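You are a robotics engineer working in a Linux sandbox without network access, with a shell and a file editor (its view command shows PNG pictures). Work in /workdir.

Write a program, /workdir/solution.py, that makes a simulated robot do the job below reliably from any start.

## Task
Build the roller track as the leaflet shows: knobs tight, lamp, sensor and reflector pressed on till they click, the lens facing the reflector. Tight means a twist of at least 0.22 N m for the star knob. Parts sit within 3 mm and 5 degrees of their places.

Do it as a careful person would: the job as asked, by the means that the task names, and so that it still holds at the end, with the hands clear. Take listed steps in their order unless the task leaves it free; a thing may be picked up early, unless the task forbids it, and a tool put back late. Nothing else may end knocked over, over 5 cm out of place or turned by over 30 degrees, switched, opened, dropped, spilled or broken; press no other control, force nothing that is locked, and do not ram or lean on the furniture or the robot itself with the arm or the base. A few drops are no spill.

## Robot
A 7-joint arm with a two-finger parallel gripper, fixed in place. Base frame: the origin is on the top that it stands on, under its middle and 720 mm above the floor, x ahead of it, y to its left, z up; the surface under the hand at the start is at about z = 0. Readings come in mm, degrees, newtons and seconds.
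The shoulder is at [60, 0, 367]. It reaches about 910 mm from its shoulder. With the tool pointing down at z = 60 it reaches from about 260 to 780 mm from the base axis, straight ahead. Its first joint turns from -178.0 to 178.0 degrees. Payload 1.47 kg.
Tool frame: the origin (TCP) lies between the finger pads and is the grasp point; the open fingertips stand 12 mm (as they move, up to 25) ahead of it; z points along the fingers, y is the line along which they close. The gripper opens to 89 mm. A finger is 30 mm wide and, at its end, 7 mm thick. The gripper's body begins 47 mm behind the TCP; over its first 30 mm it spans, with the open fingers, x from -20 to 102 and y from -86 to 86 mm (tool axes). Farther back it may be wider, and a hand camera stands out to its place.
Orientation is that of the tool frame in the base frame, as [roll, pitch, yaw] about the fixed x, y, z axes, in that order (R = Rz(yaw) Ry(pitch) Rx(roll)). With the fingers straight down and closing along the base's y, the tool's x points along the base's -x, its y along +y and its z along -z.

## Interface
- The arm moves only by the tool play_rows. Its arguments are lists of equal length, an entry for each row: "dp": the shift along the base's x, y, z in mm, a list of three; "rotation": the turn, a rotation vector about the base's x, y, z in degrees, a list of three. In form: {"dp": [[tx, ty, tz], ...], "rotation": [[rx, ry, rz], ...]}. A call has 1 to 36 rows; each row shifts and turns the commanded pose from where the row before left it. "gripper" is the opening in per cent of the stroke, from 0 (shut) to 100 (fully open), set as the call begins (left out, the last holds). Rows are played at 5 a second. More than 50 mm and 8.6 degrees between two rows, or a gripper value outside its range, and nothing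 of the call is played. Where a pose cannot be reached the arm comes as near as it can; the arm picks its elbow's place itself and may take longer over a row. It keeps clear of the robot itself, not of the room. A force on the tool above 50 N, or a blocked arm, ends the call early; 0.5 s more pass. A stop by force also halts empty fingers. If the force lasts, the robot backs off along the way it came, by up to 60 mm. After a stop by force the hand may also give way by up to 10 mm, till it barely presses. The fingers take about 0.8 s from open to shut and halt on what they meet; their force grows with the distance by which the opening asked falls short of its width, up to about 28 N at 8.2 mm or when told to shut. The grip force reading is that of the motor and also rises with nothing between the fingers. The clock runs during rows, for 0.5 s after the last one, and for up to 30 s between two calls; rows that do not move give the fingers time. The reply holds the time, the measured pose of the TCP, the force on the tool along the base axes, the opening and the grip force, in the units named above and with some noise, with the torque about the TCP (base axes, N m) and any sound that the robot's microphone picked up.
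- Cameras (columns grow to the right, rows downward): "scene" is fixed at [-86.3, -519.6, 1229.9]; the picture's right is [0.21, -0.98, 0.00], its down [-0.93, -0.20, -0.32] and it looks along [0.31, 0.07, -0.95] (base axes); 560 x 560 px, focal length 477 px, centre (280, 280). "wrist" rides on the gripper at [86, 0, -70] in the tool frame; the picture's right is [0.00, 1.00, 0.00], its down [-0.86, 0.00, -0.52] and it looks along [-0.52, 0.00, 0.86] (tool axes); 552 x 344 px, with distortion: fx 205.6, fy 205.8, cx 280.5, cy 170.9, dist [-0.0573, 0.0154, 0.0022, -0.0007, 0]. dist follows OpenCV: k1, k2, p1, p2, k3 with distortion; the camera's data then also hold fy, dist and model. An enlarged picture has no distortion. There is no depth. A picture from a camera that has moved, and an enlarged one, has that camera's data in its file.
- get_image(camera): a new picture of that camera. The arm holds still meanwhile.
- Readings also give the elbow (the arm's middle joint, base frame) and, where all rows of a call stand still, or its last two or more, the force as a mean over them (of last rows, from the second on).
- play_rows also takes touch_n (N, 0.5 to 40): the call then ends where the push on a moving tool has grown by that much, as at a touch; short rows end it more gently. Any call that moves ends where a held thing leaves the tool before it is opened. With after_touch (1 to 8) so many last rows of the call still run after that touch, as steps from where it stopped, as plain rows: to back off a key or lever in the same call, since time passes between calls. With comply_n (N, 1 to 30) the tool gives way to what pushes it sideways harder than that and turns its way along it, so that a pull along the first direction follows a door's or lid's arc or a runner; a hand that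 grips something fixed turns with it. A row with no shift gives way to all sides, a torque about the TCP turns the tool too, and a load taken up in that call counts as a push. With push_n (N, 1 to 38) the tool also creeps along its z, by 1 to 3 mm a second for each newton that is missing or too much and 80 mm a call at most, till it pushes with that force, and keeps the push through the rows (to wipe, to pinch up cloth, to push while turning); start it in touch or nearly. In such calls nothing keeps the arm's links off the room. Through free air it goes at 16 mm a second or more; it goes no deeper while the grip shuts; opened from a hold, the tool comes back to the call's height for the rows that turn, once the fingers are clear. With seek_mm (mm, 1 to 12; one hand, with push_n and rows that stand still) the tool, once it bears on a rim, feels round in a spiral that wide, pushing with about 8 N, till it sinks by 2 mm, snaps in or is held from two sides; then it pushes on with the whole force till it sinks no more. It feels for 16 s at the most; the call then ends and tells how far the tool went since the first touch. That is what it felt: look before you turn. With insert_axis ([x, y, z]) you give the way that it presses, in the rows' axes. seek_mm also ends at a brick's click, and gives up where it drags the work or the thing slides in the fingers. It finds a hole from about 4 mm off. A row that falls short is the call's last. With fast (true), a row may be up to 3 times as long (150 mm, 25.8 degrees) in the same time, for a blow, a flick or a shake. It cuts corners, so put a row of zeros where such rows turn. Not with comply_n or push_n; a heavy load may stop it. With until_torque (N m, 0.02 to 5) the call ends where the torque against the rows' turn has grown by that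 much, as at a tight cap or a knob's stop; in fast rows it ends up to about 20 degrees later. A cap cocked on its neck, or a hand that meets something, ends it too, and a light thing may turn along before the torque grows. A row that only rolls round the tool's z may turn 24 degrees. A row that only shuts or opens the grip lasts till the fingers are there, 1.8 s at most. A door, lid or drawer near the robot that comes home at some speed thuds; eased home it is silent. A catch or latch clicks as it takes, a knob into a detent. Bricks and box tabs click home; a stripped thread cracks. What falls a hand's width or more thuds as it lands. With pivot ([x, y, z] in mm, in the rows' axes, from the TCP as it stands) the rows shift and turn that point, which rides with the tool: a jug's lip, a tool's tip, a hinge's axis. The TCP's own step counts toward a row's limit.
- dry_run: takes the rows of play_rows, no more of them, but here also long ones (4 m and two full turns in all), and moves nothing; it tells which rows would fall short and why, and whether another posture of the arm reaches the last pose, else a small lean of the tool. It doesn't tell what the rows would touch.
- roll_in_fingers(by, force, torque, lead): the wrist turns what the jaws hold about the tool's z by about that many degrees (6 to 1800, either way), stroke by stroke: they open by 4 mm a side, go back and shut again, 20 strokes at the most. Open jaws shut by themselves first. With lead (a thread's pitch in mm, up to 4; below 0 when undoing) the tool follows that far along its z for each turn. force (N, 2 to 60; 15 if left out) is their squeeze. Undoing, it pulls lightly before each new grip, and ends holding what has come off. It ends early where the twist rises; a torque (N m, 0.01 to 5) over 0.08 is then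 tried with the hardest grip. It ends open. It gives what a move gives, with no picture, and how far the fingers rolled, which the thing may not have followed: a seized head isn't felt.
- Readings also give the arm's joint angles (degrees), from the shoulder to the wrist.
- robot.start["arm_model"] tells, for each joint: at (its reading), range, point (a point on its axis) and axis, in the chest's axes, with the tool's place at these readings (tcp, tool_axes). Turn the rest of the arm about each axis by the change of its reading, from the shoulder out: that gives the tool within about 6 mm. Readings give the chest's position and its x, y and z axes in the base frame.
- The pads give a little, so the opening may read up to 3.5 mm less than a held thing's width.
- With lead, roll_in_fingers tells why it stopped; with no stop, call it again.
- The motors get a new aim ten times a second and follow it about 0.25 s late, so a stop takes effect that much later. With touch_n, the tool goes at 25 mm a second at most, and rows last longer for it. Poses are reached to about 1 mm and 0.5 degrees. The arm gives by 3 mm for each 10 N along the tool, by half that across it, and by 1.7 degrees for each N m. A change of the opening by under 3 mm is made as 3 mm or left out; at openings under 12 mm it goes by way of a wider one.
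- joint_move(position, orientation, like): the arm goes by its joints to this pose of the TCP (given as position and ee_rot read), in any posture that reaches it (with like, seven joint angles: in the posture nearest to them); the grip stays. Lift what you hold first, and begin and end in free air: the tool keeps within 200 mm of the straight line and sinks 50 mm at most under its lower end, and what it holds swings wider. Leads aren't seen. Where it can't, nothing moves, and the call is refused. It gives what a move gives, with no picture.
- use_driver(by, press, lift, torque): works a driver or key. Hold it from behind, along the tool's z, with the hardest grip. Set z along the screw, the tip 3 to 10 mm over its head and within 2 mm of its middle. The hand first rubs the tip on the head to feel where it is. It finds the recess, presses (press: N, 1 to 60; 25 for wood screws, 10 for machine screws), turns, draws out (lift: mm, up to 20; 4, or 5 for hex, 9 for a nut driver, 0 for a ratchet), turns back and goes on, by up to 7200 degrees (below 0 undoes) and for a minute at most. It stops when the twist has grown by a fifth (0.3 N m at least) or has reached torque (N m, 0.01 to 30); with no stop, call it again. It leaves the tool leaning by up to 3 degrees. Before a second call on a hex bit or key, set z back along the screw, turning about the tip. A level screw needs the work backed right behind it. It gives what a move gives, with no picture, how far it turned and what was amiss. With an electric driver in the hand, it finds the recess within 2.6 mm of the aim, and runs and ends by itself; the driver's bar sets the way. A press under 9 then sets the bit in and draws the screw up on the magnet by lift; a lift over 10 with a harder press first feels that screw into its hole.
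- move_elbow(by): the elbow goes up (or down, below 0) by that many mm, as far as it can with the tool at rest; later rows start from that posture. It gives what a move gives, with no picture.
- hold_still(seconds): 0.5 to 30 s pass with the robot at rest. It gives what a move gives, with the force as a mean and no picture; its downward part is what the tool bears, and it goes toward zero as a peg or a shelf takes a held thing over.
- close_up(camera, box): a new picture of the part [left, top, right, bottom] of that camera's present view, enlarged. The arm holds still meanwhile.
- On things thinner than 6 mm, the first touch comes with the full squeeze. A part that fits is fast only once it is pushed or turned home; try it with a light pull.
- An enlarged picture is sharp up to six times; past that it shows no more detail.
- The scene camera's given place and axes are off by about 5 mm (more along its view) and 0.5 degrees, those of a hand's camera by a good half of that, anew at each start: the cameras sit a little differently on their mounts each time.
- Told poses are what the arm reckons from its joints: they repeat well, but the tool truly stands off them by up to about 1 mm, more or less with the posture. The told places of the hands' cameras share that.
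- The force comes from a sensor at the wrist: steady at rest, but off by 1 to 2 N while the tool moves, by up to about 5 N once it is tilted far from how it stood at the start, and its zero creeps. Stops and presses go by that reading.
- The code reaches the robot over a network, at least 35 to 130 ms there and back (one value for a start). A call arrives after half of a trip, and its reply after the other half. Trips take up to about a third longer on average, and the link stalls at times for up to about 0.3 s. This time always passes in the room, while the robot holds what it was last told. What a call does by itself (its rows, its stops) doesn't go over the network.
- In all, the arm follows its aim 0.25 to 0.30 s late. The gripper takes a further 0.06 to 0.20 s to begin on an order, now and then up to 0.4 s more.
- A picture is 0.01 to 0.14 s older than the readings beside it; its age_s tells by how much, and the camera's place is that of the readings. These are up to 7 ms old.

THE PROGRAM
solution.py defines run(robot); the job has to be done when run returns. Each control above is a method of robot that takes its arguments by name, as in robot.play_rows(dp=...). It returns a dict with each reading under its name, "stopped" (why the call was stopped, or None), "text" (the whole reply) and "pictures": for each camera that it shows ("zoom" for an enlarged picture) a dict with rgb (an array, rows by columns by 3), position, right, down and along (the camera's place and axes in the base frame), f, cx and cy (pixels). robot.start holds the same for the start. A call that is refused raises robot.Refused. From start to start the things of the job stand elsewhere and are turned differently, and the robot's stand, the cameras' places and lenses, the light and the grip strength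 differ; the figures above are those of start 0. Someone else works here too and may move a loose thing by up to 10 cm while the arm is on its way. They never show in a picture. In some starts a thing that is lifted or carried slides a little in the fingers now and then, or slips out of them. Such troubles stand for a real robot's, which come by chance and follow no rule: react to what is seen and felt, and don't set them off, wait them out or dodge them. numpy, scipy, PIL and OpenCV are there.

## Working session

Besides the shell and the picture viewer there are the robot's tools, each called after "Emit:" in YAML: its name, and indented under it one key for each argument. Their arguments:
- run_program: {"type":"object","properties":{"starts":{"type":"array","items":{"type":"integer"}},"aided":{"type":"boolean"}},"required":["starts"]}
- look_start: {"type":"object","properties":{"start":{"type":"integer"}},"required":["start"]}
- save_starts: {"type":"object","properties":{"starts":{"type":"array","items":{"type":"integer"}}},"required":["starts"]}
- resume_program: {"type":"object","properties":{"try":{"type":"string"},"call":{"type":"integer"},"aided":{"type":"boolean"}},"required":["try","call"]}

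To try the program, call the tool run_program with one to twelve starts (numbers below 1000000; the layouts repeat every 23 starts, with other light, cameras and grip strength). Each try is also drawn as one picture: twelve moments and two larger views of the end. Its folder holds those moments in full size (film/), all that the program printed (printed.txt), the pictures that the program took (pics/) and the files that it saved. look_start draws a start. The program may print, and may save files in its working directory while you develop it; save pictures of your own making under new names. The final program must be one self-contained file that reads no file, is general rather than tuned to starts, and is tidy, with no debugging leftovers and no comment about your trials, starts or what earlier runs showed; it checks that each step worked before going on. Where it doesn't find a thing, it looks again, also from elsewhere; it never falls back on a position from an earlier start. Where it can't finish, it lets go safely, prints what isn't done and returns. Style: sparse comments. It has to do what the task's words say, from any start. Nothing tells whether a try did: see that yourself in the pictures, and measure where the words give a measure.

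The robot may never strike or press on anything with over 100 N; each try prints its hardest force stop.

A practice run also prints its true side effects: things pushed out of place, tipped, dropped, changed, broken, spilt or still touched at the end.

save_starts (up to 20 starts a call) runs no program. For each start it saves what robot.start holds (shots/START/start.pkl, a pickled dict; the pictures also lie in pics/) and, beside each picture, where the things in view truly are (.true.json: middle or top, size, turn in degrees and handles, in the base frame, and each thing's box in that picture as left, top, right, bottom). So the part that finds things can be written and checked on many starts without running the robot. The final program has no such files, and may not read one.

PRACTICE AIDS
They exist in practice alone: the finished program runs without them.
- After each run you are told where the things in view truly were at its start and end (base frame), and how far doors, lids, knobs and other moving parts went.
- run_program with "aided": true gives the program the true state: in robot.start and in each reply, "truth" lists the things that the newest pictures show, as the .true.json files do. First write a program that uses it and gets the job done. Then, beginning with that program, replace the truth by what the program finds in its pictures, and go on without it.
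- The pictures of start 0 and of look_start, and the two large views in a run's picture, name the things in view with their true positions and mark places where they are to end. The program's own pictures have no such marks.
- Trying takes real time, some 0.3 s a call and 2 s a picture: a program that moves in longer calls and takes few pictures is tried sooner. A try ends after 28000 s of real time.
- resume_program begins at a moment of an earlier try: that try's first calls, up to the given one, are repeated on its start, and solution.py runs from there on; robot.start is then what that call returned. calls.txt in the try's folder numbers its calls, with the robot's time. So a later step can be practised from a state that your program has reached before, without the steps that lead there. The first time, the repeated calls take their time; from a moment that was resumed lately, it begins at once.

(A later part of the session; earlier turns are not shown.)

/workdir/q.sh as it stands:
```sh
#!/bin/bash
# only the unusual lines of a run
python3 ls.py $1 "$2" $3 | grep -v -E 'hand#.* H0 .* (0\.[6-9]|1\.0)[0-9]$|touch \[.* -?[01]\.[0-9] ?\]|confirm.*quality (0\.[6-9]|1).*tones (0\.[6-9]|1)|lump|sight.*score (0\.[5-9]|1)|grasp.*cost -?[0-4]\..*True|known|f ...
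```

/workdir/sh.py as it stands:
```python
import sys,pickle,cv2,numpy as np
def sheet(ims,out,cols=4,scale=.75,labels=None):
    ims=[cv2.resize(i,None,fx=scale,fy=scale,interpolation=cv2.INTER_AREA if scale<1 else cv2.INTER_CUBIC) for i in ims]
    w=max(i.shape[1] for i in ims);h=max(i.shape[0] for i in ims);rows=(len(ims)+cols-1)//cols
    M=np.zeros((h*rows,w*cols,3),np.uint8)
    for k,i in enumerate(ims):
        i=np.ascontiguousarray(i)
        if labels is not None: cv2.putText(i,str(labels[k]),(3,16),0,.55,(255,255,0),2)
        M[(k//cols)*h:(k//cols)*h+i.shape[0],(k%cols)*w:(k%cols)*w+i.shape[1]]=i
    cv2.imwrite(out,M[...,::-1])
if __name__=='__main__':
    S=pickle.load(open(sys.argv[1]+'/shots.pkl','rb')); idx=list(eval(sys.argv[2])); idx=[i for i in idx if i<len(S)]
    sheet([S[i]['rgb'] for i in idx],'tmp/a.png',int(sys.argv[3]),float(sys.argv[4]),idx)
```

```bash
cd /workdir && cat src/e_arm.py src/b_shapes.py src/z_dbg.py build.py
```

```text
# ---------------------------------------------------------------- the arm

DOWN = np.diag([1.0, -1.0, -1.0])
STILL = [0.0, 0.0, 0.0]


class Kinematics:
    """The arm's joints, with the elbow kept upright."""

    def __init__(self, start):
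        model = start["arm_model"]
        chest = pose(start["chest position"], np.array(start["chest axes"]).T)
        self.at = np.array(model["at"])
        self.points = put(chest, model["point"])
        self.axes = unit(np.array(model["axis"]) @ chest[:3, :3].T)
        self.tool = chest @ pose(model["tcp"], np.array(model["tool_axes"]).T)
        self.limits = np.array(model["range"]) + np.outer([5, 5, 5, 4, 20, 5, 12], [1, -1])
        self.limits[3, 0] = 24
        self.shoulder = self.points[1]

    def forward(self, q):
        R, t, points, axes = np.eye(3), np.zeros(3), np.empty((7, 3)), np.empty((7, 3))
        for k in range(7):
            points[k], axes[k] = R @ self.points[k] + t, R @ self.axes[k]
            R = R @ turn(self.axes[k], q[k] - self.at[k])
            t = points[k] - R @ self.points[k]
        return pose(t, R) @ self.tool, points, axes

    def may_reach(self, T):
        wrist = T[:3, 3] - 247 * T[:3, 2] - self.shoulder
        return norm(wrist - 76 * unit(wrist - (wrist @ T[:3, 2]) * T[:3, 2])) < 655

    def solve(self, T, seed=None):
        """The joint angles for a pose, or None."""
        if seed is None:
            wrist = T[:3, 3] - 247 * T[:3, 2] - self.shoulder
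            bend = np.degrees(np.arccos(np.clip((norm(wrist) - 76) / 660, 0.2, 0.97)))
            lift = 85 - bend - np.degrees(np.arcsin(unit(wrist)[2]))
            spin = wrap(heading(wrist) - heading(T[:3, 0]))
            q = np.array([heading(wrist), lift, 0, 2 * bend + 10, 0, max(170 - lift - 2 * bend, 25), spin])
        else:
            q = np.array(seed, float)
        for _ in range(25):
            now, points, axes = self.forward(q)
            R = T[:3, :3] @ now[:3, :3].T
            error = np.r_[(T[:3, 3] - now[:3, 3]) / 300, (R - R.T)[[2, 0, 1], [1, 2, 0]] / 2]
            if np.abs(error).max() < 1e-3:
                if seed is None:
                    q[6] = wrap(q[6])
                return q if np.all((q > self.limits[:, 0]) & (q < self.limits[:, 1])) and np.trace(R) > 2 else None
            J = np.r_[np.cross(axes, now[:3, 3] - points).T / 300, axes.T]
            J[:, 2] *= 0.15
            step = J.T @ np.linalg.solve(J @ J.T + 1e-4 * np.eye(6), error)
            step[2] *= 0.15
            q += np.degrees(step) * min(1, 0.4 / np.abs(step).max())
        return None

    def polar(self, T, roll):
        """Bearing, radius, height, lean (two angles) and the spin nearest to the last joint's angle."""
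        p = T[:3, 3] - self.shoulder * [1, 1, 0]
        R = turn(Z, -heading(p)) @ T[:3, :3]
        lean = unit(np.cross(-Z, R[:, 2])) * angle(-Z, R[:, 2])
        spin = -heading(Rotation.from_rotvec(-lean, degrees=True).apply(R[:, 0]))
        return np.array([heading(p), norm(p[:2]), p[2], lean[0], lean[1], roll + wrap(spin - roll)])

    def from_polar(self, bearing, radius, height, lean_x, lean_y, spin):
        lean = Rotation.from_rotvec([lean_x, lean_y, 0], degrees=True).as_matrix()
        return flat(*self.shoulder[:2], 0, bearing) @ pose((radius, 0, height), lean @ turn(Z, -spin) @ DOWN)

    def perch(self, bearing, spin):
        """A pose high over the table, with the upper arm about upright."""
        return self.from_polar(bearing, 430, 380, 0, 0, spin)


def between(A, B, share):
    R = Rotation.from_rotvec(rotvec(B @ inv(A)) * share, degrees=True).as_matrix()
    return pose(A[:3, 3] + share * (B[:3, 3] - A[:3, 3]), R @ A[:3, :3])


def row_count(A, B, step):
    return max(norm(B[:3, 3] - A[:3, 3]) / step, norm(rotvec(B @ inv(A))) / 8.0)


class Arm:
    def __init__(self, robot):
        self.robot = robot
        self.state = robot.start
        self.kin = Kinematics(robot.start)
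        self.mount = np.eye(4)
        self.table = np.zeros(3)
        self.camera = View(robot.start["pictures"]["wrist"])
        self.camera_place = inv(self.T) @ self.camera.told
        self.sounds = []

    @property
    def T(self):
        return pose(self.state["position"], Rotation.from_euler("xyz", self.state["ee_rot"], degrees=True).as_matrix())

    @property
    def joints(self):
        return np.array(self.state["joint angles"])

    @property
    def width(self):
        return self.state["grip_width"]

    @property
    def twist(self):
        """The clockwise twist that the hand gives."""
        return self.state["torque"][2]

    @property
    def force(self):
        return np.array(self.state.get("mean force", self.state["contact_force"]), float)

    def call(self, name, **arguments):
        self.state = getattr(self.robot, name)(**arguments)
        self.sounds += [str(self.state["heard"])] if "heard" in self.state else []
        trace(self, name, arguments)
        return self.state["stopped"]

    def rows(self, shifts, turns=None, opening=None, **options):
        """Plays rows, in as many calls as they need; gives the reason of a stop."""
        shifts = np.array(shifts, float).reshape(-1, 3)
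        turns = np.zeros_like(shifts) if turns is None else np.array(turns, float)
        if opening is not None:
            options["gripper"] = float(np.clip(100 * opening / STROKE, 0, 100))
        for k in np.array_split(np.arange(len(shifts)), (len(shifts) + 35) // 36):
            if self.call("play_rows", dp=shifts[k].tolist(), rotation=turns[k].tolist(), **options):
                break
        return self.state["stopped"]

    def steps(self, path, step, start=None):
        """Rows along the poses, starting and ending gently."""
        path = [self.T if start is None else start, *path]
        marks = np.cumsum([0] + [row_count(a, b, step) + 1e-6 for a, b in zip(path, path[1:])])
        count = int(np.ceil(marks[-1]))
        pace = np.ones(count) if count < 3 else np.r_[0.4, np.ones(count), 0.4]
        poses = [path[0]]
        for mark in np.cumsum(pace) / pace.sum() * marks[-1]:
            k = min(np.searchsorted(marks, mark), len(path) - 1)
            poses.append(between(path[k - 1], path[k], (mark - marks[k - 1]) / (marks[k] - marks[k - 1])))
        return ([b[:3, 3] - a[:3, 3] for a, b in zip(poses, poses[1:])],
                [rotvec(b @ inv(a)) for a, b in zip(poses, poses[1:])])

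    def follow(self, path, step=40, **options):
        return self.rows(*self.steps(path, step), **options)

    def push(self, force, rows=6, **options):
        return self.rows([STILL] * rows, push_n=force, insert_axis=[0, 0, -1], **options)

    def swivel(self, point, degrees, step, sink=0.0, **options):
        """Turns the tool clockwise about the vertical through a point."""
        count = int(abs(degrees) / step - 0.01) + 1
        poses = [flat(*point[:2], -sink * k, -degrees * k) @ flat(*-point[:2]) @ self.T for k in np.linspace(0, 1, count + 1)]
        return self.rows(np.diff([T[:3, 3] for T in poses], axis=0), [-Z * degrees / count] * count, **options)

    def grip(self, opening):
        self.rows([STILL], opening=opening)

    def wait(self, seconds=0.5):
        self.call("hold_still", seconds=seconds)

    def reposture(self, T):
        q = self.kin.solve(T)
        self.call("joint_move", position=T[:3, 3].tolist(), like=q.tolist(),
                  orientation=Rotation.from_matrix(T[:3, :3]).as_euler("xyz", degrees=True).tolist())

    def picture(self, box):
        picture = self.robot.close_up(camera="wrist", box=[int(b) for b in box])["pictures"]["zoom"]
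        view = View(picture, self.mount, self.T, round(self.width))
        view.table = self.table
        record(picture, self)
        return view

    def look(self, points):
        """An enlarged picture that takes in the points, as far as the camera sees them."""
        self.camera.told = self.T @ self.camera_place
        size = self.camera.size
        pixels = np.clip(self.camera.project(points), 0, size)
        low, high = pixels.min(0), pixels.max(0)
        half = np.minimum(np.maximum((high - low) / 2 + 8, 30), (170, 130))
        half = np.minimum(np.maximum(half, half[::-1] * 0.7), size / 2)
        middle = np.clip((low + high) / 2, half, size - half)
        return self.picture([*(middle - half), *(middle + half)])
# ---------------------------------------------------------------- the things and the hand

TOP = 52.0
SLOTS = 52.0 * (np.arange(6) - 2.5)
STUDS = [(u, v) for v in (86, -86) for u in (-90, 90)]
PEG_U, PIN_U, SOCKET_U, SIDE_V = 168.0, 200.0, -170.0, 86.0


def post(radius, low, high, at=(0, 0, 0), axis=2):
    return lathe([(radius * 1.03, low), (radius * 1.03, high)], at=at, axis=axis, sides=12)


def frame_shapes():
    """The frame as seen and as bumped into: x runs toward the end stop, y toward the lamp's side."""
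    seen = [box((186, 214), (-58, 58), (22, TOP), "blue"), box((-188, -168), (-58, 58), (12, 32), "blue")]
    bulk = list(seen)
    for s in (1, -1):
        wall, flange = sorted((s * 58, s * 70.3)), sorted((s * 70.3, s * 104))
        seen += [box((-190, 214), flange, (TOP - 4, TOP), "blue"), box((-190, 214), wall, (0, TOP - 12), "blue")]
        for a, b in zip([-190, *(SLOTS + 4.7)], [*(SLOTS - 4.7), 214]):
            ridge = (a + 3 * (a > -190), b - 3 * (b < 214))
            seen.append(Solid(np.vstack([corners((a, b), wall, (TOP - 12, TOP - 3)), corners(ridge, wall, [TOP])]), "blue"))
        peg = np.vstack([corners((-5, 5), (-5, 5), (0, 12)), corners((-3.3, 3.3), (-3.3, 3.3), [15])])
        seen += [Solid(peg + [PEG_U, s * SIDE_V, TOP]),
                 lathe([(4, 0), (4, 22), (2.2, 26)], at=(PIN_U, s * 32, TOP), sides=16)]
        bulk += [box((-190, 214), wall, (0, TOP)), box((-190, 214), flange, (TOP - 4, TOP)),
                 box((-190, 214), sorted((s * 70, s * 97)), (0, 4)),
                 post(7, 0, 15, (PEG_U, s * SIDE_V, TOP)), post(4, 0, 26, (PIN_U, s * 32, TOP))]
    seen += [lathe([(3, 0), (3, 14.5), (2, 16)], at=(u, v, TOP), sides=16) for u, v in STUDS]
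    seen.append(lathe([(8, 0), (8, 9), (6, 12)], at=(SOCKET_U, SIDE_V, TOP), creases=False))
    bulk += [post(3, 0, 16, (u, v, TOP)) for u, v in STUDS] + [post(8, 0, 12, (SOCKET_U, SIDE_V, TOP))]
    return Shape(seen), Shape(bulk)


def roller_shape(tone):
    caps = [lathe([(12, end * 54.9), (12, end * 55.6)], "cap", axis=0) for end in (1, -1) if tone == "steel"]
    return Shape([lathe([(13.3, -54.9), (15, -53.3), (15, 53.3), (13.3, 54.9)], tone, axis=0, sides=32, creases=False),
                  lathe([(3.2, -67), (4, -66.2), (4, 66.2), (3.2, 67)], "steel", axis=0, sides=16, creases=False), *caps])


def knob_shape():
    solids = [lathe([(8, 0), (8, 22)], "black", creases=False)]
    for lobe in range(6):
        t = np.radians(np.linspace(-30, 30, 7) + 60 * lobe)
        r = 14.8 + 1.95 * np.cos(6 * t)
        rings = [np.c_[np.r_[0, (r - b) * np.cos(t)], np.r_[0, (r - b) * np.sin(t)], np.full(8, h)]
                 for b, h in ((0.7, 22), (0, 23), (0, 33.5), (1.1, 35))]
        solids.append(Solid(np.vstack(rings), "black", creases=False))
    return Shape(solids, contour_only=True)


def lamp_shape():
    t = np.radians(np.linspace(0, 84, 7))
    dome = [(15.6, 16.4), *zip(15.6 * np.cos(t), 37 + 15.7 * np.sin(t))]
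    return Shape([lathe([(16.2, 0), (16.2, 16.4)], "black", creases=False), lathe(dome, "orange", creases=False)])


FRAME, FRAME_BULK = frame_shapes()
FRAME_SPACE = Shape([box((-165, 183), (-55, 55), (0, TOP)), box((-190, 214), (-104, 104), (TOP, 200))])
ROLLER_BULK = Shape([post(15, -55, 55, axis=0), post(4, -67, 67, axis=0)])
SHAPES = {
    "steel roller": roller_shape("steel"),
    "brake roller": roller_shape("black"),
    "guide rail": Shape([box((-145, 145), (-18, 22), (0, 3), "yellow"), box((-145, 145), (-22, -18), (0, 22), "yellow")],
                        [(np.array([u, 6, 3]), 4) for u in (-90, 90)]),
    "star knob": knob_shape(),
    "end stop": Shape([box((-49.9, 49.9), (-11.9, 11.9), (0, 45), "red")], [(np.array([u, 0, 45]), 4.85) for u in (-32, 32)]),
    "reflector": Shape([box((-11, 11), (-12.5, 12.5), (0, 17), "white"), box((-11, 11), (-12.5, 12.5), (17, 21.5), "white", 1),
                        box((-15, 15), (-4.5, 4.5), (21.5, 54), "white", 1), box((-12, 12), (3, 5.3), (26, 51), "red")]),
    "light sensor": Shape([box((-11, 11), (-11, 11), (0, 17), "green"), box((-11, 11), (-11, 11), (17, 50), "green", 1.4),
                           lathe([(7.5, 11), (7.5, 18.6), (6.5, 19.6)], "black", (0, 0, 38), 1, creases=False),
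                           lathe([(4, -11), (4, -16)], "steel", (0, 0, 29), 1, 16, creases=False)]),
    "signal lamp": lamp_shape(),
}
BULKS = {
    "steel roller": ROLLER_BULK,
    "brake roller": ROLLER_BULK,
    "guide rail": SHAPES["guide rail"],
    "star knob": Shape([post(8, 0, 22), post(16.5, 22, 35)]),
    "end stop": SHAPES["end stop"],
    "reflector": Shape([box((-11, 11), (-12.5, 12.5), (0, 21.5)), box((-15, 15), (-4.5, 5.3), (21.5, 54))]),
    "light sensor": Shape([box((-11, 11), (-11, 11), (0, 50)), box((-8, 8), (-16, 21), (25, 46))]),
    "signal lamp": Shape([post(16, 0, 16), post(15.5, 16, 52)]),
}

LEAFLET = Shape([Solid([(x, y, z) for x in (-210, 210) for y, z in ((0, 0), (135, 265), (138, 264), (4, 0))], "white")])
LEAFLET_BULK = Shape([Solid([(x, y, z) for x in (-215, 215) for y, z in ((-4, 0), (131, 268), (140, 268), (197, 0))])])
WALL = Shape([box((-1100, 1100), (195, 250), (0, 1200))])
TRAY = Shape([box((-134, 134), (-95, 95), (0, 6), "wood")])
TRAY_BULK = Shape(TRAY.solids + [box((x - 5, x + 5), (y - 19, y + 19), (6, 13))
                                 for x in (-120, -36, 36, 120) for y in (-62, 0, 62)])
STAND = Shape([box((-140, 140), (-128, 224), (68, 100)), post(118, 0, 68, (0, 40, 0)), post(62, 100, 440, (60, 0, 0)),
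               post(40, 100, 1200, (-105, 165, 0))])
STROKE = 89
CAMERA = (86, 0, -70)


def tip_depth(width):
    """How far the fingertips stand ahead of the TCP at an opening."""
    return np.sqrt(55 ** 2 - (width / 2 - 9) ** 2) - 30


def finger_solids(width, grow=0.0):
    h, tip, solids = width / 2, tip_depth(width), []
    for s in (1, -1):
        for half, outline in ((15, [(0, 0), (7, 0), (7, -17), (0, -17)]),
                              (15, [(0, -17), (11, -17), (11, -39), (0, -39)]),
                              (17, [(0, -39), (15, -39), (29, -57), (32, -70), (0, -70)]),
                              (8, [(20, -57), (30, -57), (42, -74), (42, -88), (20, -100)])):
            solids.append(Solid([(x, s * (h + y + (grow if y else -grow)), tip + z + grow * (z > -50))
                                 for x in (-half - grow, half + grow) for y, z in outline]))
    return solids


PALM = Solid(np.vstack([corners((-23, 23), (-51, 51), [-47]), corners((-37, 37), (-50, 50), (-110, -150))]))
HAND_SOLIDS = [PALM, box((-58, -30), (-19, 19), (-122, -68)), box((70, 108), (-18, 18), (-100, -57)),
               Solid(np.vstack([corners([30], (-8, 8), (-122, -102)), corners([80], (-8, 8), (-98, -78))])),
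               post(45, -250, -150)]


@functools.lru_cache(maxsize=None)
def finger_shape(width):
    return Shape(finger_solids(width, 1.2) + [PALM])


def skin(solids, spacing):
    """Points on the solids' corners and edges, and across their larger faces."""
    points = []
    for s in solids:
        pairs = [(a, b) for a, b in itertools.combinations(s.vertices, 2)
                 if np.abs(s.planes[:, :3] @ (a + b) / 2 + s.planes[:, 3]).min() < 1e-3]
        points += [np.linspace(a, b, int(norm(b - a) / spacing) + 2) for a, b in pairs]
    points = np.vstack(points)
    return points[np.unique(np.round(points / (0.6 * spacing)), axis=0, return_index=True)[1]]


@functools.lru_cache(maxsize=None)
def hand_points(width, fine=True):
    solids = finger_solids(width)
    tips, rest = solids[0::4] + solids[1::4], solids[2::4] + solids[3::4] + HAND_SOLIDS
    return np.vstack([skin(tips, 5 if fine else 14), skin(rest, 14 if fine else 28)])


@functools.lru_cache(maxsize=None)
def part_points(kind):
    return skin(BULKS[kind].solids, 10)
import pickle, time
SHOTS = []
JOB = []
SHORT = False
LOG = None
def log(*a):
    global LOG
    if LOG is None: LOG = open('log.txt', 'w')
    print(*a, file=LOG, flush=True)
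def record(picture, arm):
    p = dict(picture); p['tool'] = arm.T; p['width'] = round(arm.width); p['mount'] = arm.mount.copy(); p['table'] = arm.table.copy(); p['t'] = arm.state['t']; p['truth'] = getattr(arm.robot, 'truth', None); p['held'] = JOB and JOB[0].held and (JOB[0].held.kind, JOB[0].in_hand)
    log(f'    # picture {len(SHOTS)}')
    SHOTS.append(p)
def trace(arm, name, a):
    r = arm.state
    o = {k: (round(v, 1) if isinstance(v, float) else v) for k, v in a.items() if k not in ('dp', 'rotation', 'like', 'position', 'orientation')}
    d = np.round(np.sum(a['dp'], 0), 1).tolist() if 'dp' in a else ''
    extra = {k: v for k, v in r.items() if k not in ('stopped', 'text', 't', 'position', 'ee_rot', 'contact_force', 'torque', 'grip_width', 'gripper_force', 'joint angles', 'elbow', "joints allow a turn about the tool's z of", 'chest position', 'chest axes', 'truth', 'pictures', 'mean force', 'stops so far')}
    log(f"    . {r['t']} {name[:5]} {d} {o} p{r['position']} r{r['ee_rot']} F{r.get('mean force', r['contact_force'])} T{r['torque']} w{r['grip_width']}/{r['gripper_force']} q{np.round(r['joint angles']).astype(int).tolist()} {r['stopped'] or ''} {extra or ''}".replace(', ', ' '))
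def dump():
    pickle.dump([p | dict(rgb=cv2.imencode('.webp', p['rgb'], [cv2.IMWRITE_WEBP_QUALITY, 101])[1]) for p in SHOTS], open('shots.pkl', 'wb'))
SHOWN = []
def show(v, items, blockers=()):
    im = v.rgb.copy()
    for shape, T in items:
        eye = put(inv(T), v.eye); P, _, _, _, _, con = shape.outline(eye, 6 * norm(eye - shape.centre) / v.f); P = put(T, P)
        ok = ~v.hidden(P, blockers) & v.shows(P)
        for (a, b), c in zip(v.project(P[ok]), con[ok]):
            cv2.circle(im, (int(a * 16), int(b * 16)), 14, (0, 255, 0) if c else (255, 0, 255), -1, cv2.LINE_AA, 4)
    cv2.imwrite(f'fit{len(SHOTS) - 1:03d}.jpg', im[..., ::-1])
class Counted:
    truth = None
    def __init__(self, robot, n=0): self.r, self.n, self.start, self.Refused = robot, n, robot.start, robot.Refused
    def __getattr__(self, name):
        def f(**a):
            self.n += 1
            if self.n > 2200: raise RuntimeError('too many calls')
            r = getattr(self.r, name)(**a); self.truth = r.get('truth')
            return r
        return f
def checkpoint(job, k):
    w = job.world; views, clear = w.ground.chart.views, w.ground.chart.clear; w.ground.chart.views = w.ground.chart.clear = []
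    d = dict(k=k, calls=job.arm.robot.n, frame=w.frame, ground=w.ground.__dict__ | dict(chart=w.ground.chart.__dict__), fixtures=[(b is LEAFLET_BULK, T) for b, T in w.fixtures[1:] if b is not WALL],
             things=[(t.kind, t.T, t.fitted) for t in w.things], mount=job.arm.mount, table=job.arm.table, start=job.arm.robot.start,
             steps=[w.things.index(s.thing) if s.thing else None for s in job.steps])
    pickle.dump(d, open(f'state{k:02d}.pkl', 'wb')); log(f'STEP {k} {job.steps[k].kind if k < 16 else "end"} calls {job.arm.robot.n} t {job.arm.state["t"]}')
    w.ground.chart.views, w.ground.chart.clear = views, clear
def restore(robot, path):
    d = pickle.load(open(path, 'rb')); r = Counted(robot, d['calls']); r.start = d['start']; job = Job(r)
    job.arm.mount[:] = d['mount']; job.arm.table[:] = d['table']; job.arm.wait()
    job.world = world_from(d, job.kin)
    for s, k in zip(job.steps, d['steps']): s.thing = None if k is None else job.world.things[k]
    return job
def world_from(d, kin=None):
    g = Ground.__new__(Ground); g.__dict__ = dict(d['ground']); g.chart = Chart.__new__(Chart); g.chart.__dict__ = d['ground']['chart']
    w = World(kin or Kinematics(d['start']), d['frame'], g, [(LEAFLET_BULK if l else TRAY_BULK, T) for l, T in d['fixtures']] + [(WALL, T) for l, T in d['fixtures'][:1] if l])
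    for kind, T, fitted in d['things']:
        w.things.append(Thing(kind, T)); w.things[-1].fitted = fitted
    return w
RESUME = None
INJECT = {}
_move = Job.move
_rng = np.random.default_rng()
def _inject(self, path, step, **o):
    if self.held and step == 32 and len(path) > 2 and INJECT.get(self.held.kind, 0) > 0 and _rng.random() < INJECT[self.held.kind]:
        INJECT[self.held.kind] -= 1 if INJECT[self.held.kind] >= 1 else 0.2
        k = _rng.integers(1, len(path)); log('INJECT', self.held.kind, k, len(path))
        _move(self, path[:k], step)
        self.arm.follow(path[k:k + 4], step, opening=self.arm.width + 14)
        self.arm.grip(0)
        self.check_grip()
    _move(self, path, step, **o)
Job.move = _inject
def run(robot):
    import traceback
    job = restore(robot, RESUME) if RESUME else Job(Counted(robot))
    JOB.append(job)
    try:
        job.build()
    except Exception as e:
        log(traceback.format_exc()); print('FAILED', repr(e)[:200], sum(bool(s.thing) for s in job.steps))
    try: job.finish()
    except Exception: log(traceback.format_exc())
    dump()
import sys,glob
files=[f for f in sorted(glob.glob('/workdir/src/*.py'))]+sys.argv[1:]
open('/workdir/solution.py','w').write('\n\n'.join(open(f).read() for f in files))
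```

```bash
cd /workdir && ./q.sh 020_start2 | head -120
```

```text
[0 steel roller]
 grasp end stop cost 0.8 h[30.] open 46 direct False z [-0. -0. -1.] rest 0
 park end stop at [83. -411. 0.] up [0. 0. 1.] z [0. -0. -1.]
 grasp star knob cost 0.4 h[28.] open 44 direct False z [-0. 0. -1.] rest 0
 park star knob at [13. -471. 0.] up [0. 0. 1.] z [0. 0. -1.]
[4 steel roller]
 drag steel roller cost 40.0 by [100. -0. 0.]
 sight#46 steel roller [272. -78.8 14.1] moved [-0.2 0.3 0.1 0. -0.4 0.8] score 0.34
 examined steel roller [272.6 -78.8 14.9] up [0. 0. 1.] yaw 3 [0.47, 0.02]
 examined steel roller [355.9 -79.5 14.3] up [-0. 0. 1.] yaw -177 [0.5, 0.5]
 drag steel roller cost 15.9 by [70. -0. 0.]
 examined steel roller [417.9 -79.8 14.9] up [0. 0. 1.] yaw 3 [0.53, 0.53]
 grasp steel roller cost 7.4 hold [-15. 0. 0.] open 44 direct True z [-0.12 0.27 -0.96] rest 0
 sight#58 steel roller [417.9 -79.7 15.7] moved [0.6 -0.1 0.9 0. -0.8 0.3] score 0.28
 examined steel roller [417.7 -79.7 14.6] up [0.01 0. 1. ] yaw 3 [0.53, 0.04]
 grasp steel roller cost 7.0 h[0.] open 39 direct True z [0. 0. -1.] rest 0
 sight#62 steel roller [417.9 -79.6 15.3] moved [0.1 0.1 0.8 0. -0.8 0.2] score 0.31
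[7 guide rail]
 grasp guide rail cost 6.5 hold [0. -20. 14.] open 13 direct True z [-0.2 0.04 -0.98] rest 0
   ! 555.8  4: the held thing left the tool
TROUBLE the guide rail slipped out
 examined guide rail [431.8 -248. 11. ] up [0. 0. 1.] yaw -101 [0.87, 0.75, 0.42, 0.35]
  hand#83 H2 -3. 0.4 0. 20.5 0.93
   ! 614.4  11: the held thing left the tool
TROUBLE the guide rail slipped out
 examined guide rail [459.9 -238.4 2.8] up [0. -0.39 -0.92] yaw -90 [0.94, 0.39]
TROUBLE there is no way to grip the guide rail
 examined guide rail [459.9 -238.4 2.6] up [0. -0.39 -0.92] yaw -90 [0.95, 0.34]
TROUBLE there is no way to grip the guide rail
 examined guide rail [459.9 -238.4 2.9] up [0. -0.39 -0.92] yaw -90 [0.97, 0.5]
TROUBLE there is no way to grip the guide rail
 examined guide rail [459.9 -238. 3.4] up [0. -0.39 -0.92] yaw -90 [0.95, 0.48]
TROUBLE there is no way to grip the guide rail
 examined guide rail [459.9 -238.2 2.8] up [0. -0.39 -0.92] yaw -90 [0.95, 0.2]
TROUBLE there is no way to grip the guide rail
 examined guide rail [459.9 -238.5 2.8] up [0. -0.39 -0.92] yaw -90 [0.95, 0.48]
TROUBLE there is no way to grip the guide rail
 examined guide rail [460. -238.3 2.9] up [0. -0.39 -0.92] yaw -90 [0.94, 0.48]
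TROUBLE there is no way to grip the guide rail
Traceback (most recent call last):
<run_path>.Trouble: there is no way to grip the guide rail
```

```bash
cd /workdir && cat ls.py; grep -n -E "STEP|TROUBLE" runs/020_start2/log.txt | head -20; awk '/^STEP 7/{f=1} f' runs/020_start2/log.txt | cut -c1-260 | head -60
```

```text
import sys,glob,re
f=glob.glob(f'runs/{sys.argv[1]}/log.txt')[0]; a=sys.argv[2] if len(sys.argv)>2 else ''; b=sys.argv[3] if len(sys.argv)>3 else None
on=not a; hand=[]; pic=0; last=None
for l in open(f):
    l=l.rstrip()
    if a and not on and re.search(a,l): on=True
    elif on and b and re.search(b,l): break
    if l.startswith('    # '): pic=l.split()[-1]; continue
    if not on: continue
    if l.startswith('    . '):
        m=re.search(r'q\[[^\]]*\](.*)',l); t=m.group(1).strip()
        t=re.sub(r"\{'stops so far[^}]*\}",'',t)
        if t and 'move_' not in l and 'as much as was asked' not in t and 'torque grew' not in t: print('   !',l.split()[1],t[:150])
        continue
    if l.startswith('  in hand'):
        m=re.search(r'change \[(.*)\] score (.*)',l); hand.append((float(m.group(2))-(0,.07,.12)[len(hand)],len(hand),m.group(1).split(),m.group(2)))
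        if len(hand)==3: h=max(hand); print(f'  hand#{pic} H{h[1]} {" ".join(h[2])} {h[3]}'); hand=[]
        continue
    if re.match(r'\s+(cand|check|calibrate|leaflet|tray|turned from)|  File|    [a-z~^]',l): continue
    if l.startswith('  known'): print(' known',len(re.findall(r"\('",l))); continue
    l=re.sub(r'(\d\.\d)\d{3,}',r'\1',l); l=re.sub(r'\s+',' ',l).replace('[ ','[')
    if l.startswith(' grasp'):
        k=l.split(' cost')[0]
        if last==k: continue
        last=k
    elif not l.startswith(' sight'): last=None
    print(re.sub(r'^ (sight|confirm)',rf' \1#{pic}',l)[:(420 if 'known' in l else 170)])
83:STEP 0 steel roller calls 57 t 71.8
176:STEP 1 steel roller calls 118 t 182.1
207:STEP 2 steel roller calls 137 t 219.9
239:STEP 3 steel roller calls 157 t 257.3
270:STEP 4 steel roller calls 176 t 292.1
386:STEP 5 brake roller calls 260 t 473.4
418:STEP 6 guide rail calls 280 t 507.5
449:STEP 7 guide rail calls 299 t 540.3
461:TROUBLE the guide rail slipped out
510:TROUBLE the guide rail slipped out
540:TROUBLE there is no way to grip the guide rail
565:TROUBLE there is no way to grip the guide rail
590:TROUBLE there is no way to grip the guide rail
615:TROUBLE there is no way to grip the guide rail
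640:TROUBLE there is no way to grip the guide rail
666:TROUBLE there is no way to grip the guide rail
690:TROUBLE there is no way to grip the guide rail
STEP 7 guide rail calls 299 t 540.3
  grasp guide rail cost 6.5 hold [  0. -20.  14.] open 13 direct True z [-0.2   0.04 -0.98] rest 0
    . 546.3 play_ [86.1 42.1 -39.2] {'gripper': 14.6} p[429.8 -249.1 107.2] r[-167.8 -0.1 78.9] F[-0.2 0.4 -0.1] T[-0.07 -0.02 0.0] w12.9/0.1 q[-40 25 8 122 -11 45 -103]  
    . 547.3 hold_  {'seconds': 0.5} p[429.7 -248.9 107.3] r[-167.8 -0.1 78.8] F[-0.25 0.33 -0.17] T[-0.12 -0.01 0.01] w12.9/0.0 q[-40 25 8 122 -11 45 -103]  
    # picture 74
  sight guide rail [ 429.8 -247.9   11. ] moved [-0.4 -0.1  0.   0.   0.  -0.1] score 0.98
  grasp guide rail cost 5.7 hold [  0. -20.  14.] open 13 direct True z [-0.2   0.04 -0.98] rest 0
    . 548.5 play_ [-0.3 1.0 -0.8] {'gripper': 14.6} p[428.8 -247.6 106.0] r[-168.4 0.3 78.8] F[-0.1 0.3 -0.3] T[-0.05 0.01 0.0] w12.9/0.1 q[-40 25 8 124 -11 43 -102]  
    . 550.4 play_ [-5.5 1.0 -28.9] {'touch_n': 6} p[424.0 -246.1 77.4] r[-167.6 -0.2 78.8] F[0.1 0.3 0.2] T[-0.05 0.02 0.0] w12.9/0.0 q[-40 29 7 123 -12 40 -102]  
    . 553.0 play_ [-9.8 1.3 -44.3] {'touch_n': 6} p[414.1 -245.3 32.6] r[-168.1 -0.3 78.8] F[-0.4 0.2 -0.1] T[-0.03 -0.04 0.0] w12.9/0.1 q[-39 34 6 124 -14 33 -101]  
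    . 554.2 play_ [0.0 0.0 0.0] {'gripper': 0.0} p[414.8 -245.7 34.9] r[-168.5 -0.3 78.8] F[-1.22 1.2 3.6] T[-0.12 -0.16 0.02] w5.6/27.2 q[-40 34 6 125 -14 33 -101]  
    . 555.8 play_ [15.3 -3.1 73.4] {'touch_n': 12} p[419.5 -246.1 57.1] r[-168.1 -0.3 78.8] F[-0.3 0.3 -0.2] T[-0.05 -0.04 0.0] w0.0/22.0 q[-40 31 6 124 -13 37 -102] stopped in row 4: the held thing left the tool; the commanded pose is now the measured one {'s
TROUBLE the guide rail slipped out
    . 558.5 play_ [10.1 -2.3 48.9] {'touch_n': 12} p[429.7 -248.3 106.3] r[-168.1 -0.3 78.8] F[-0.2 0.5 -0.1] T[-0.07 -0.01 0.0] w0.0/23.0 q[-40 25 8 123 -11 44 -103]  
    . 560.8 play_ [-10.2 2.2 213.7] {'gripper': 100.0} p[418.9 -246.1 320.3] r[179.8 -0.1 45.3] F[-0.1 0.3 -0.2] T[-0.05 -0.02 0.01] w88.9/0.0 q[-40 -6 6 125 1 61 -80]  
    . 561.8 hold_  {'seconds': 0.5} p[419.0 -246.1 319.9] r[179.9 -0.1 45.4] F[-0.1 0.2 -0.17] T[-0.04 -0.05 0.01] w88.9/0.1 q[-40 -6 6 125 1 61 -80]  
    # picture 75
    # picture 76
    . 567.1 play_ [0.5 0.0 0.1] {'gripper': 100.0} p[419.3 -246.3 319.0] r[-179.8 0.1 -114.0] F[0.0 0.2 -0.1] T[-0.04 -0.01 0.0] w88.9/0.0 q[-45 -6 10 125 1 61 78]  
    . 568.3 hold_  {'seconds': 0.5} p[419.3 -246.3 319.1] r[-179.8 0.1 -113.9] F[-0.22 0.29 0.02] T[-0.02 -0.06 0.0] w88.9/0.1 q[-45 -6 10 125 1 61 78]  
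    # picture 77
    # picture 78
   lump guide rail [ 428. -268.   11.] up [0. 0. 1.] fill 0.79 score 0.86 others [(0.85, 0), (0.69, 0), (0.52, 1), (0.41, 2)]
   lump guide rail [ 423. -247.   17.] up [-0.    1.   -0.05] fill 0.75 score 0.47 others [(0.31, 2), (0.29, 0.5), (0.26, 0.5), (0.07, 0)]
   lump guide rail [ 412. -349.   11.] up [0. 0. 1.] fill 0.69 score 0.74 others [(0.56, 0), (0.31, 1), (0.26, 0.5), (0.22, 1)]
   lump guide rail [ 435. -232.   11.] up [0. 0. 1.] fill 0.77 score 0.83 others [(0.78, 0), (0.66, 0), (0.29, 2), (0.29, 0.5)]
    . 575.8 play_ [-13.3 -34.0 -168.1] {'gripper': 100.0} p[405.5 -280.7 151.3] r[179.8 0.2 -151.4] F[-0.1 0.4 0.1] T[-0.05 -0.01 0.0] w88.9/0.0 q[-50 13 10 134 -4 34 115]  
    . 576.9 hold_  {'seconds': 0.5} p[405.5 -280.7 151.7] r[179.8 0.2 -151.4] F[-0.15 0.31 0.01] T[-0.04 -0.03 0.01] w88.9/0.1 q[-50 13 10 134 -4 34 115]  
    # picture 79
    . 581.1 play_ [42.5 -2.2 -0.7] {'gripper': 100.0} p[448.7 -282.5 151.9] r[-179.9 -0.3 -36.0] F[0.0 0.3 0.0] T[-0.05 -0.01 0.01] w88.9/0.1 q[-63 20 27 126 -15 37 11]  
    . 582.0 move_  {'by': 200} p[448.6 -282.5 151.7] r[-179.9 -0.3 -36.1] F[-0.2 0.2 0.1] T[-0.03 -0.03 0.0] w88.9/0.1 q[-63 20 27 126 -15 37 11]  {'out of reach approached as far as the arm can': 'row 1'}
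    . 583.1 hold_  {'seconds': 0.5} p[448.6 -282.5 151.7] r[-179.9 -0.3 -36.1] F[-0.12 0.32 -0.04] T[-0.03 -0.03 0.0] w88.9/0.0 q[-63 20 27 126 -15 37 11]  
    # picture 80
    . 587.2 play_ [-15.9 38.9 -0.7] {'gripper': 100.0} p[432.6 -243.9 151.2] r[179.7 0.3 79.0] F[-0.1 0.4 0.1] T[-0.07 -0.02 0.01] w88.9/0.1 q[-84 20 50 133 -27 36 -93]  
    . 588.3 move_  {'by': 200} p[432.7 -244.1 151.3] r[179.8 0.3 78.9] F[-0.3 0.4 -0.1] T[-0.06 -0.05 0.01] w88.9/0.1 q[-78 18 44 133 -22 35 -96]  {'out of reach approached as far as the arm can': 'row 1'}
    . 589.3 hold_  {'seconds': 0.5} p[432.7 -244.1 151.3] r[179.8 0.3 78.9] F[-0.16 0.36 -0.08] T[-0.06 -0.03 0.01] w88.9/0.2 q[-78 18 44 133 -22 35 -96]  
    # picture 81
   lump guide rail [ 429. -261.   11.] up [0. 0. 1.] fill 0.73 score 0.75 others [(0.74, 0), (0.48, 0), (0.45, 2), (0.43, 1)]
   lump guide rail [ 427. -262.   11.] up [0. 0. 1.] fill 0.73 score 0.35 others [(0.25, 1), (0.12, 0)]
   lump guide rail [ 432. -248.   11.] up [0. 0. 1.] fill 0.74 score 0.87 others [(0.74, 0), (0.73, 0), (0.51, 2), (0.47, 2)]
   lump guide rail [ 370. -294.   70.] up [0.03 0.17 0.99] fill 0.65 score 0.42 others [(0.34, 2), (0.33, 0), (0.31, 0), (0.28, 2)]
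  examined guide rail [ 431.8 -248.    11. ] up [0. 0. 1.] yaw -101 [0.87, 0.75, 0.42, 0.35]
  known [('stop', 83, -411, 23, 120, 0.92), ('lamp', 204, -641, 26, 0, 0.86), ('sensor', 568, -531, 25, -18, 0.64), ('reflector', 162, -559, 27, -178, 0.81), ('knob', 76, -572, 18, 45, 0.93), ('knob', 267, -788, 18, -11, 0.93), ('knob', 320, -555, 18, 43, 0.91
  grasp guide rail cost 4.4 hold [  0. -20.  14.] open 13 direct True z [-0.1   0.02 -0.99] rest 0
    . 597.4 play_ [-10.9 -2.0 -43.3] {'gripper': 14.6} p[421.7 -245.7 108.2] r[-173.7 -0.2 78.8] F[-0.3 0.1 -0.3] T[-0.02 -0.03 0.0] w12.9/0.1 q[-72 26 38 129 -29 40 -91]  
    . 598.4 move_  {'by': 200} p[421.8 -245.7 108.3] r[-173.7 -0.2 78.8] F[-0.1 0.1 -0.5] T[-0.02 -0.01 0.01] w12.9/0.1 q[-63 24 29 129 -22 38 -96]  {'out of reach approached as far as the arm can': 'row 1'}
    . 599.5 hold_  {'seconds': 0.5} p[421.7 -245.7 108.3] r[-173.7 -0.2 78.8] F[-0.14 0.2 -0.19] T[-0.04 0.01 0.01] w12.9/0.0 q[-63 24 29 129 -22 38 -96]  
    # picture 82
  sight guide rail [ 431.7 -248.2   11. ] moved [ 0.2 -0.   0.  -0.   0.   0.1] score 0.99
  grasp guide rail cost 4.4 hold [  0. -20.  14.] open 13 direct True z [-0.1   0.02 -0.99] rest 0
    . 601.0 play_ [0.1 -0.7 -0.3] {'gripper': 14.6} p[421.6 -247.0 108.3] r[-174.2 -0.3 78.8] F[0.0 0.4 0.1] T[-0.05 -0.01 0.01] w12.9/0.0 q[-63 24 29 130 -22 37 -96]  
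    . 603.0 play_ [-2.9 1.3 -30.1] {'touch_n': 6} p[418.8 -244.9 77.7] r[-174.2 0.1 78.9] F[-0.2 0.1 0.1] T[-0.03 -0.03 0.01] w12.9/0.0 q[-60 28 25 130 -27 33 -93]  
    . 605.5 play_ [-4.7 0.1 -44.3] {'touch_n': 6} p[414.6 -246.0 33.5] r[-173.6 0.2 78.8] F[-0.1 0.2 -0.3] T[-0.03 -0.01 0.01] w12.9/0.1 q[-57 35 20 128 -32 28 -89]  
    . 606.7 play_ [0.0 0.0 0.0] {'gripper': 0.0} p[415.4 -246.0 35.4] r[-174.2 0.3 78.8] F[-0.63 0.51 2.84] T[0.09 -0.28 0.08] w4.5/26.2 q[-57 34 20 129 -32 28 -89]  
    . 610.4 play_ [0.0 0.0 75.0] {'touch_n': 12} p[416.9 -245.3 109.8] r[-174.6 -0.7 79.7] F[4.3 -0.4 -5.1] T[0.32 -0.37 0.6] w4.5/26.0 q[-64 22 29 131 -21 36 -98]  
    . 611.5 hold_  {'seconds': 0.5} p[416.9 -245.2 109.8] r[-174.5 -0.7 79.7] F[4.23 -0.42 -5.33] T[0.35 -0.36 0.6] w4.5/26.2 q[-64 22 29 131 -21 36 -98]  
    # picture 83
  in hand guide rail change [-0.1 -0.6 -0.7  1.7] score 0.28
  in hand guide rail change [ 1.1 -0.1  2.4 10.9] score 0.45
  in hand guide rail change [-3.   0.4  0.  20.5] score 0.93
```

```bash
cd /workdir && for r in runs/01[5-9]_* runs/020_*; do echo "$r: $(grep -E 'TROUBLE' $r/log.txt | sed 's/TROUBLE //' | cut -c1-45 | sort | uniq -c | tr '\n' ';' | tr -s ' ')"; done
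```

```text
runs/015_start0:  5 the fingers met something; 3 the guide rail isn't where it was; 8 the steel roller isn't where it was;
runs/015_start1:  2 the steel roller isn't where it was; 1 the steel roller slipped out;
runs/015_start2:  6 the light sensor isn't where it was; 1 the light sensor slipped out; 1 the steel roller isn't where it was; 1 the steel roller slipped out;
runs/016_start0: 
runs/016_start4: 
runs/017_start0:  3 stopped in row 12: the force on the tool pass; 5 the steel roller isn't in sight; 1 the steel roller slipped out;
runs/017_start2:  4 a part is caught; 1 the fingers missed the end stop; 5 the knob doesn't get tight; 1 the steel roller isn't in sight; 1 the steel roller isn't where it was;
runs/017_start3:  4 a part is caught; 1 the fingers missed the steel roller; 4 the knob doesn't get tight; 1 the star knob slipped out; 1 the steel roller can't be fitted in this grip; 1 the steel roller slipped out;
runs/017_start4:  4 a part is caught; 2 the fingers met something; 1 the fingers missed the star knob; 5 the knob doesn't get tight; 1 there is no clear way;
runs/017_start5:  4 a part is caught; 5 the knob doesn't get tight;
runs/017_start6:  3 the arm fell short; 1 the fingers met something; 9 the steel roller isn't in sight; 1 the steel roller isn't where it was;
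runs/018_start0:  1 the brake roller slipped out; 1 the fingers missed the reflector; 3 the reflector isn't where it was; 1 the reflector slipped out; 1 there is no clear way; 3 there is no way to grip the reflector;
runs/018_start5: 
runs/018_start6:  1 the steel roller slipped out;
runs/018_start7: 
runs/018_start8: 
runs/019_start0:  1 the fingers missed the reflector; 1 the reflector slipped out; 3 there is no grip for fitting the reflector; 1 there is no way to grip the reflector;
runs/020_start1:  1 the brake roller slipped out; 1 the star knob slipped out; 2 the steel roller slipped out;
runs/020_start10:  2 the fingers missed the star knob;
runs/020_start11: 
runs/020_start2:  2 the guide rail slipped out; 7 there is no way to grip the guide rail;
runs/020_start3:  1 the fingers met something; 3 the steel roller slipped out;
runs/020_start4:  1 the fingers missed the star knob;
runs/020_start9:  1 the end stop slipped out; 1 the steel roller won't go on;
```

```bash
cd /workdir && awk '/^STEP 7/{f=1} f' runs/020_start2/log.txt | cut -c1-260 | sed -n 60,66p; cat fs.py; cat dev.py; python3 fs.py 020_start2 '74,79,81,83' 2 0.9; ls runs/020_start2 | head -8
```

```text
  in hand guide rail change [-3.   0.4  0.  20.5] score 0.93
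    . 614.4 play_ [-193.5 -55.0 11.5] {} p[342.5 -279.8 148.1] r[-169.3 3.0 16.2] F[0.1 0.4 -0.2] T[-0.06 0.03 0.01] w0.0/22.9 q[-66 13 20 134 -3 46 -60] stopped in row 11: the held thing left the tool; the commanded pose is now the measured one {'stopped in r
TROUBLE the guide rail slipped out
    . 616.5 play_ [0.0 0.0 171.9] {'gripper': 100.0} p[342.7 -279.7 320.5] r[179.9 0.1 35.2] F[-0.1 0.3 -0.1] T[-0.06 -0.02 0.01] w88.9/0.0 q[-64 -14 18 132 5 61 -84]  
    . 617.6 hold_  {'seconds': 0.5} p[342.4 -279.7 319.7] r[-180.0 0.1 35.2] F[-0.18 0.15 -0.13] T[-0.03 -0.02 0.01] w88.9/0.0 q[-64 -14 18 132 5 61 -84]  
    # picture 84
    # picture 85
import sys,glob,cv2
from sh import sheet
d=glob.glob(f'runs/{sys.argv[1]}')[0]; idx=list(eval(sys.argv[2])); ims=[];lab=[]
import os
for i in idx:
    f=f'{d}/fit{i:03d}.jpg'
    if os.path.exists(f):
        im=cv2.imread(f)[...,::-1]; s=min(552/im.shape[1],400/im.shape[0]); ims.append(cv2.resize(im,None,fx=s,fy=s,interpolation=cv2.INTER_AREA)); lab.append(i)
sheet(ims,'tmp/a.png',int(sys.argv[3]),float(sys.argv[4]),lab)
import glob,pickle,numpy as np,cv2
from sh import sheet
np.set_printoptions(precision=2,suppress=True,linewidth=170)
def source(): return '\n\n'.join(open(f).read() for f in sorted(glob.glob('/workdir/src/*.py')))
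def load(r): return [p if p['rgb'].ndim==3 else p|dict(rgb=cv2.imdecode(p['rgb'],1)) for p in pickle.load(open((glob.glob(f'/workdir/runs/{r}/shots.pkl')+glob.glob(f'/workdir/runs/{r}*/shots.pkl'))[0],'rb'))]
for f in sorted(glob.glob('/workdir/src/*.py')): exec(compile(open(f).read(),f,'exec'))
def draw(v,items,k=1,blockers=()):
    im=cv2.resize(v.rgb,None,fx=k,fy=k,interpolation=cv2.INTER_CUBIC).copy()
    for shape,T in items:
        eye=put(inv(T),v.eye); P,_,_,_,_,con=shape.outline(eye,5*norm(eye-shape.centre)/v.f/k); P=put(T,P)
        ok=~v.hidden(P,blockers)&(put(inv(v.T),P)[:,2]>20); uv=(v.project(P[ok])+.5)*k-.5
        for (a,b),c in zip(uv,con[ok]):
            if 0<=a<im.shape[1] and 0<=b<im.shape[0]: cv2.circle(im,(int(a*16),int(b*16)),12,(0,255,0) if c else (255,0,255),-1,cv2.LINE_AA,4)
    return im
from truth import TRUTH, frame_of
def views_of(r):
    out=[]
    for p in load(r):
        v=View(p,p.get('mount'),p['tool'],p['width']); v.table=p.get('table',np.zeros(3)); out.append(v)
    return out
def true_pose(n,x,y,z,yaw):
    if 'roller' in n: return flat(x,y,z,yaw+90)
    if n=='light sensor': return flat(x,y,0,yaw)@pose((0,-2.5,0))
    return flat(x,y,0,yaw)
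def crop(v,items,centre,half=90,size=300,blockers=()):
    s=v.f/norm(v.eye-centre); k=size/(2*half*s); c=(v.project(centre)+.5)*k-.5
    im=draw(v,items,k,blockers); return cv2.getRectSubPix(im,(size,size),(float(c[0]),float(c[1])))
calls.txt
film
film.png
fit024.jpg
fit025.jpg
fit026.jpg
fit027.jpg
fit028.jpg
```

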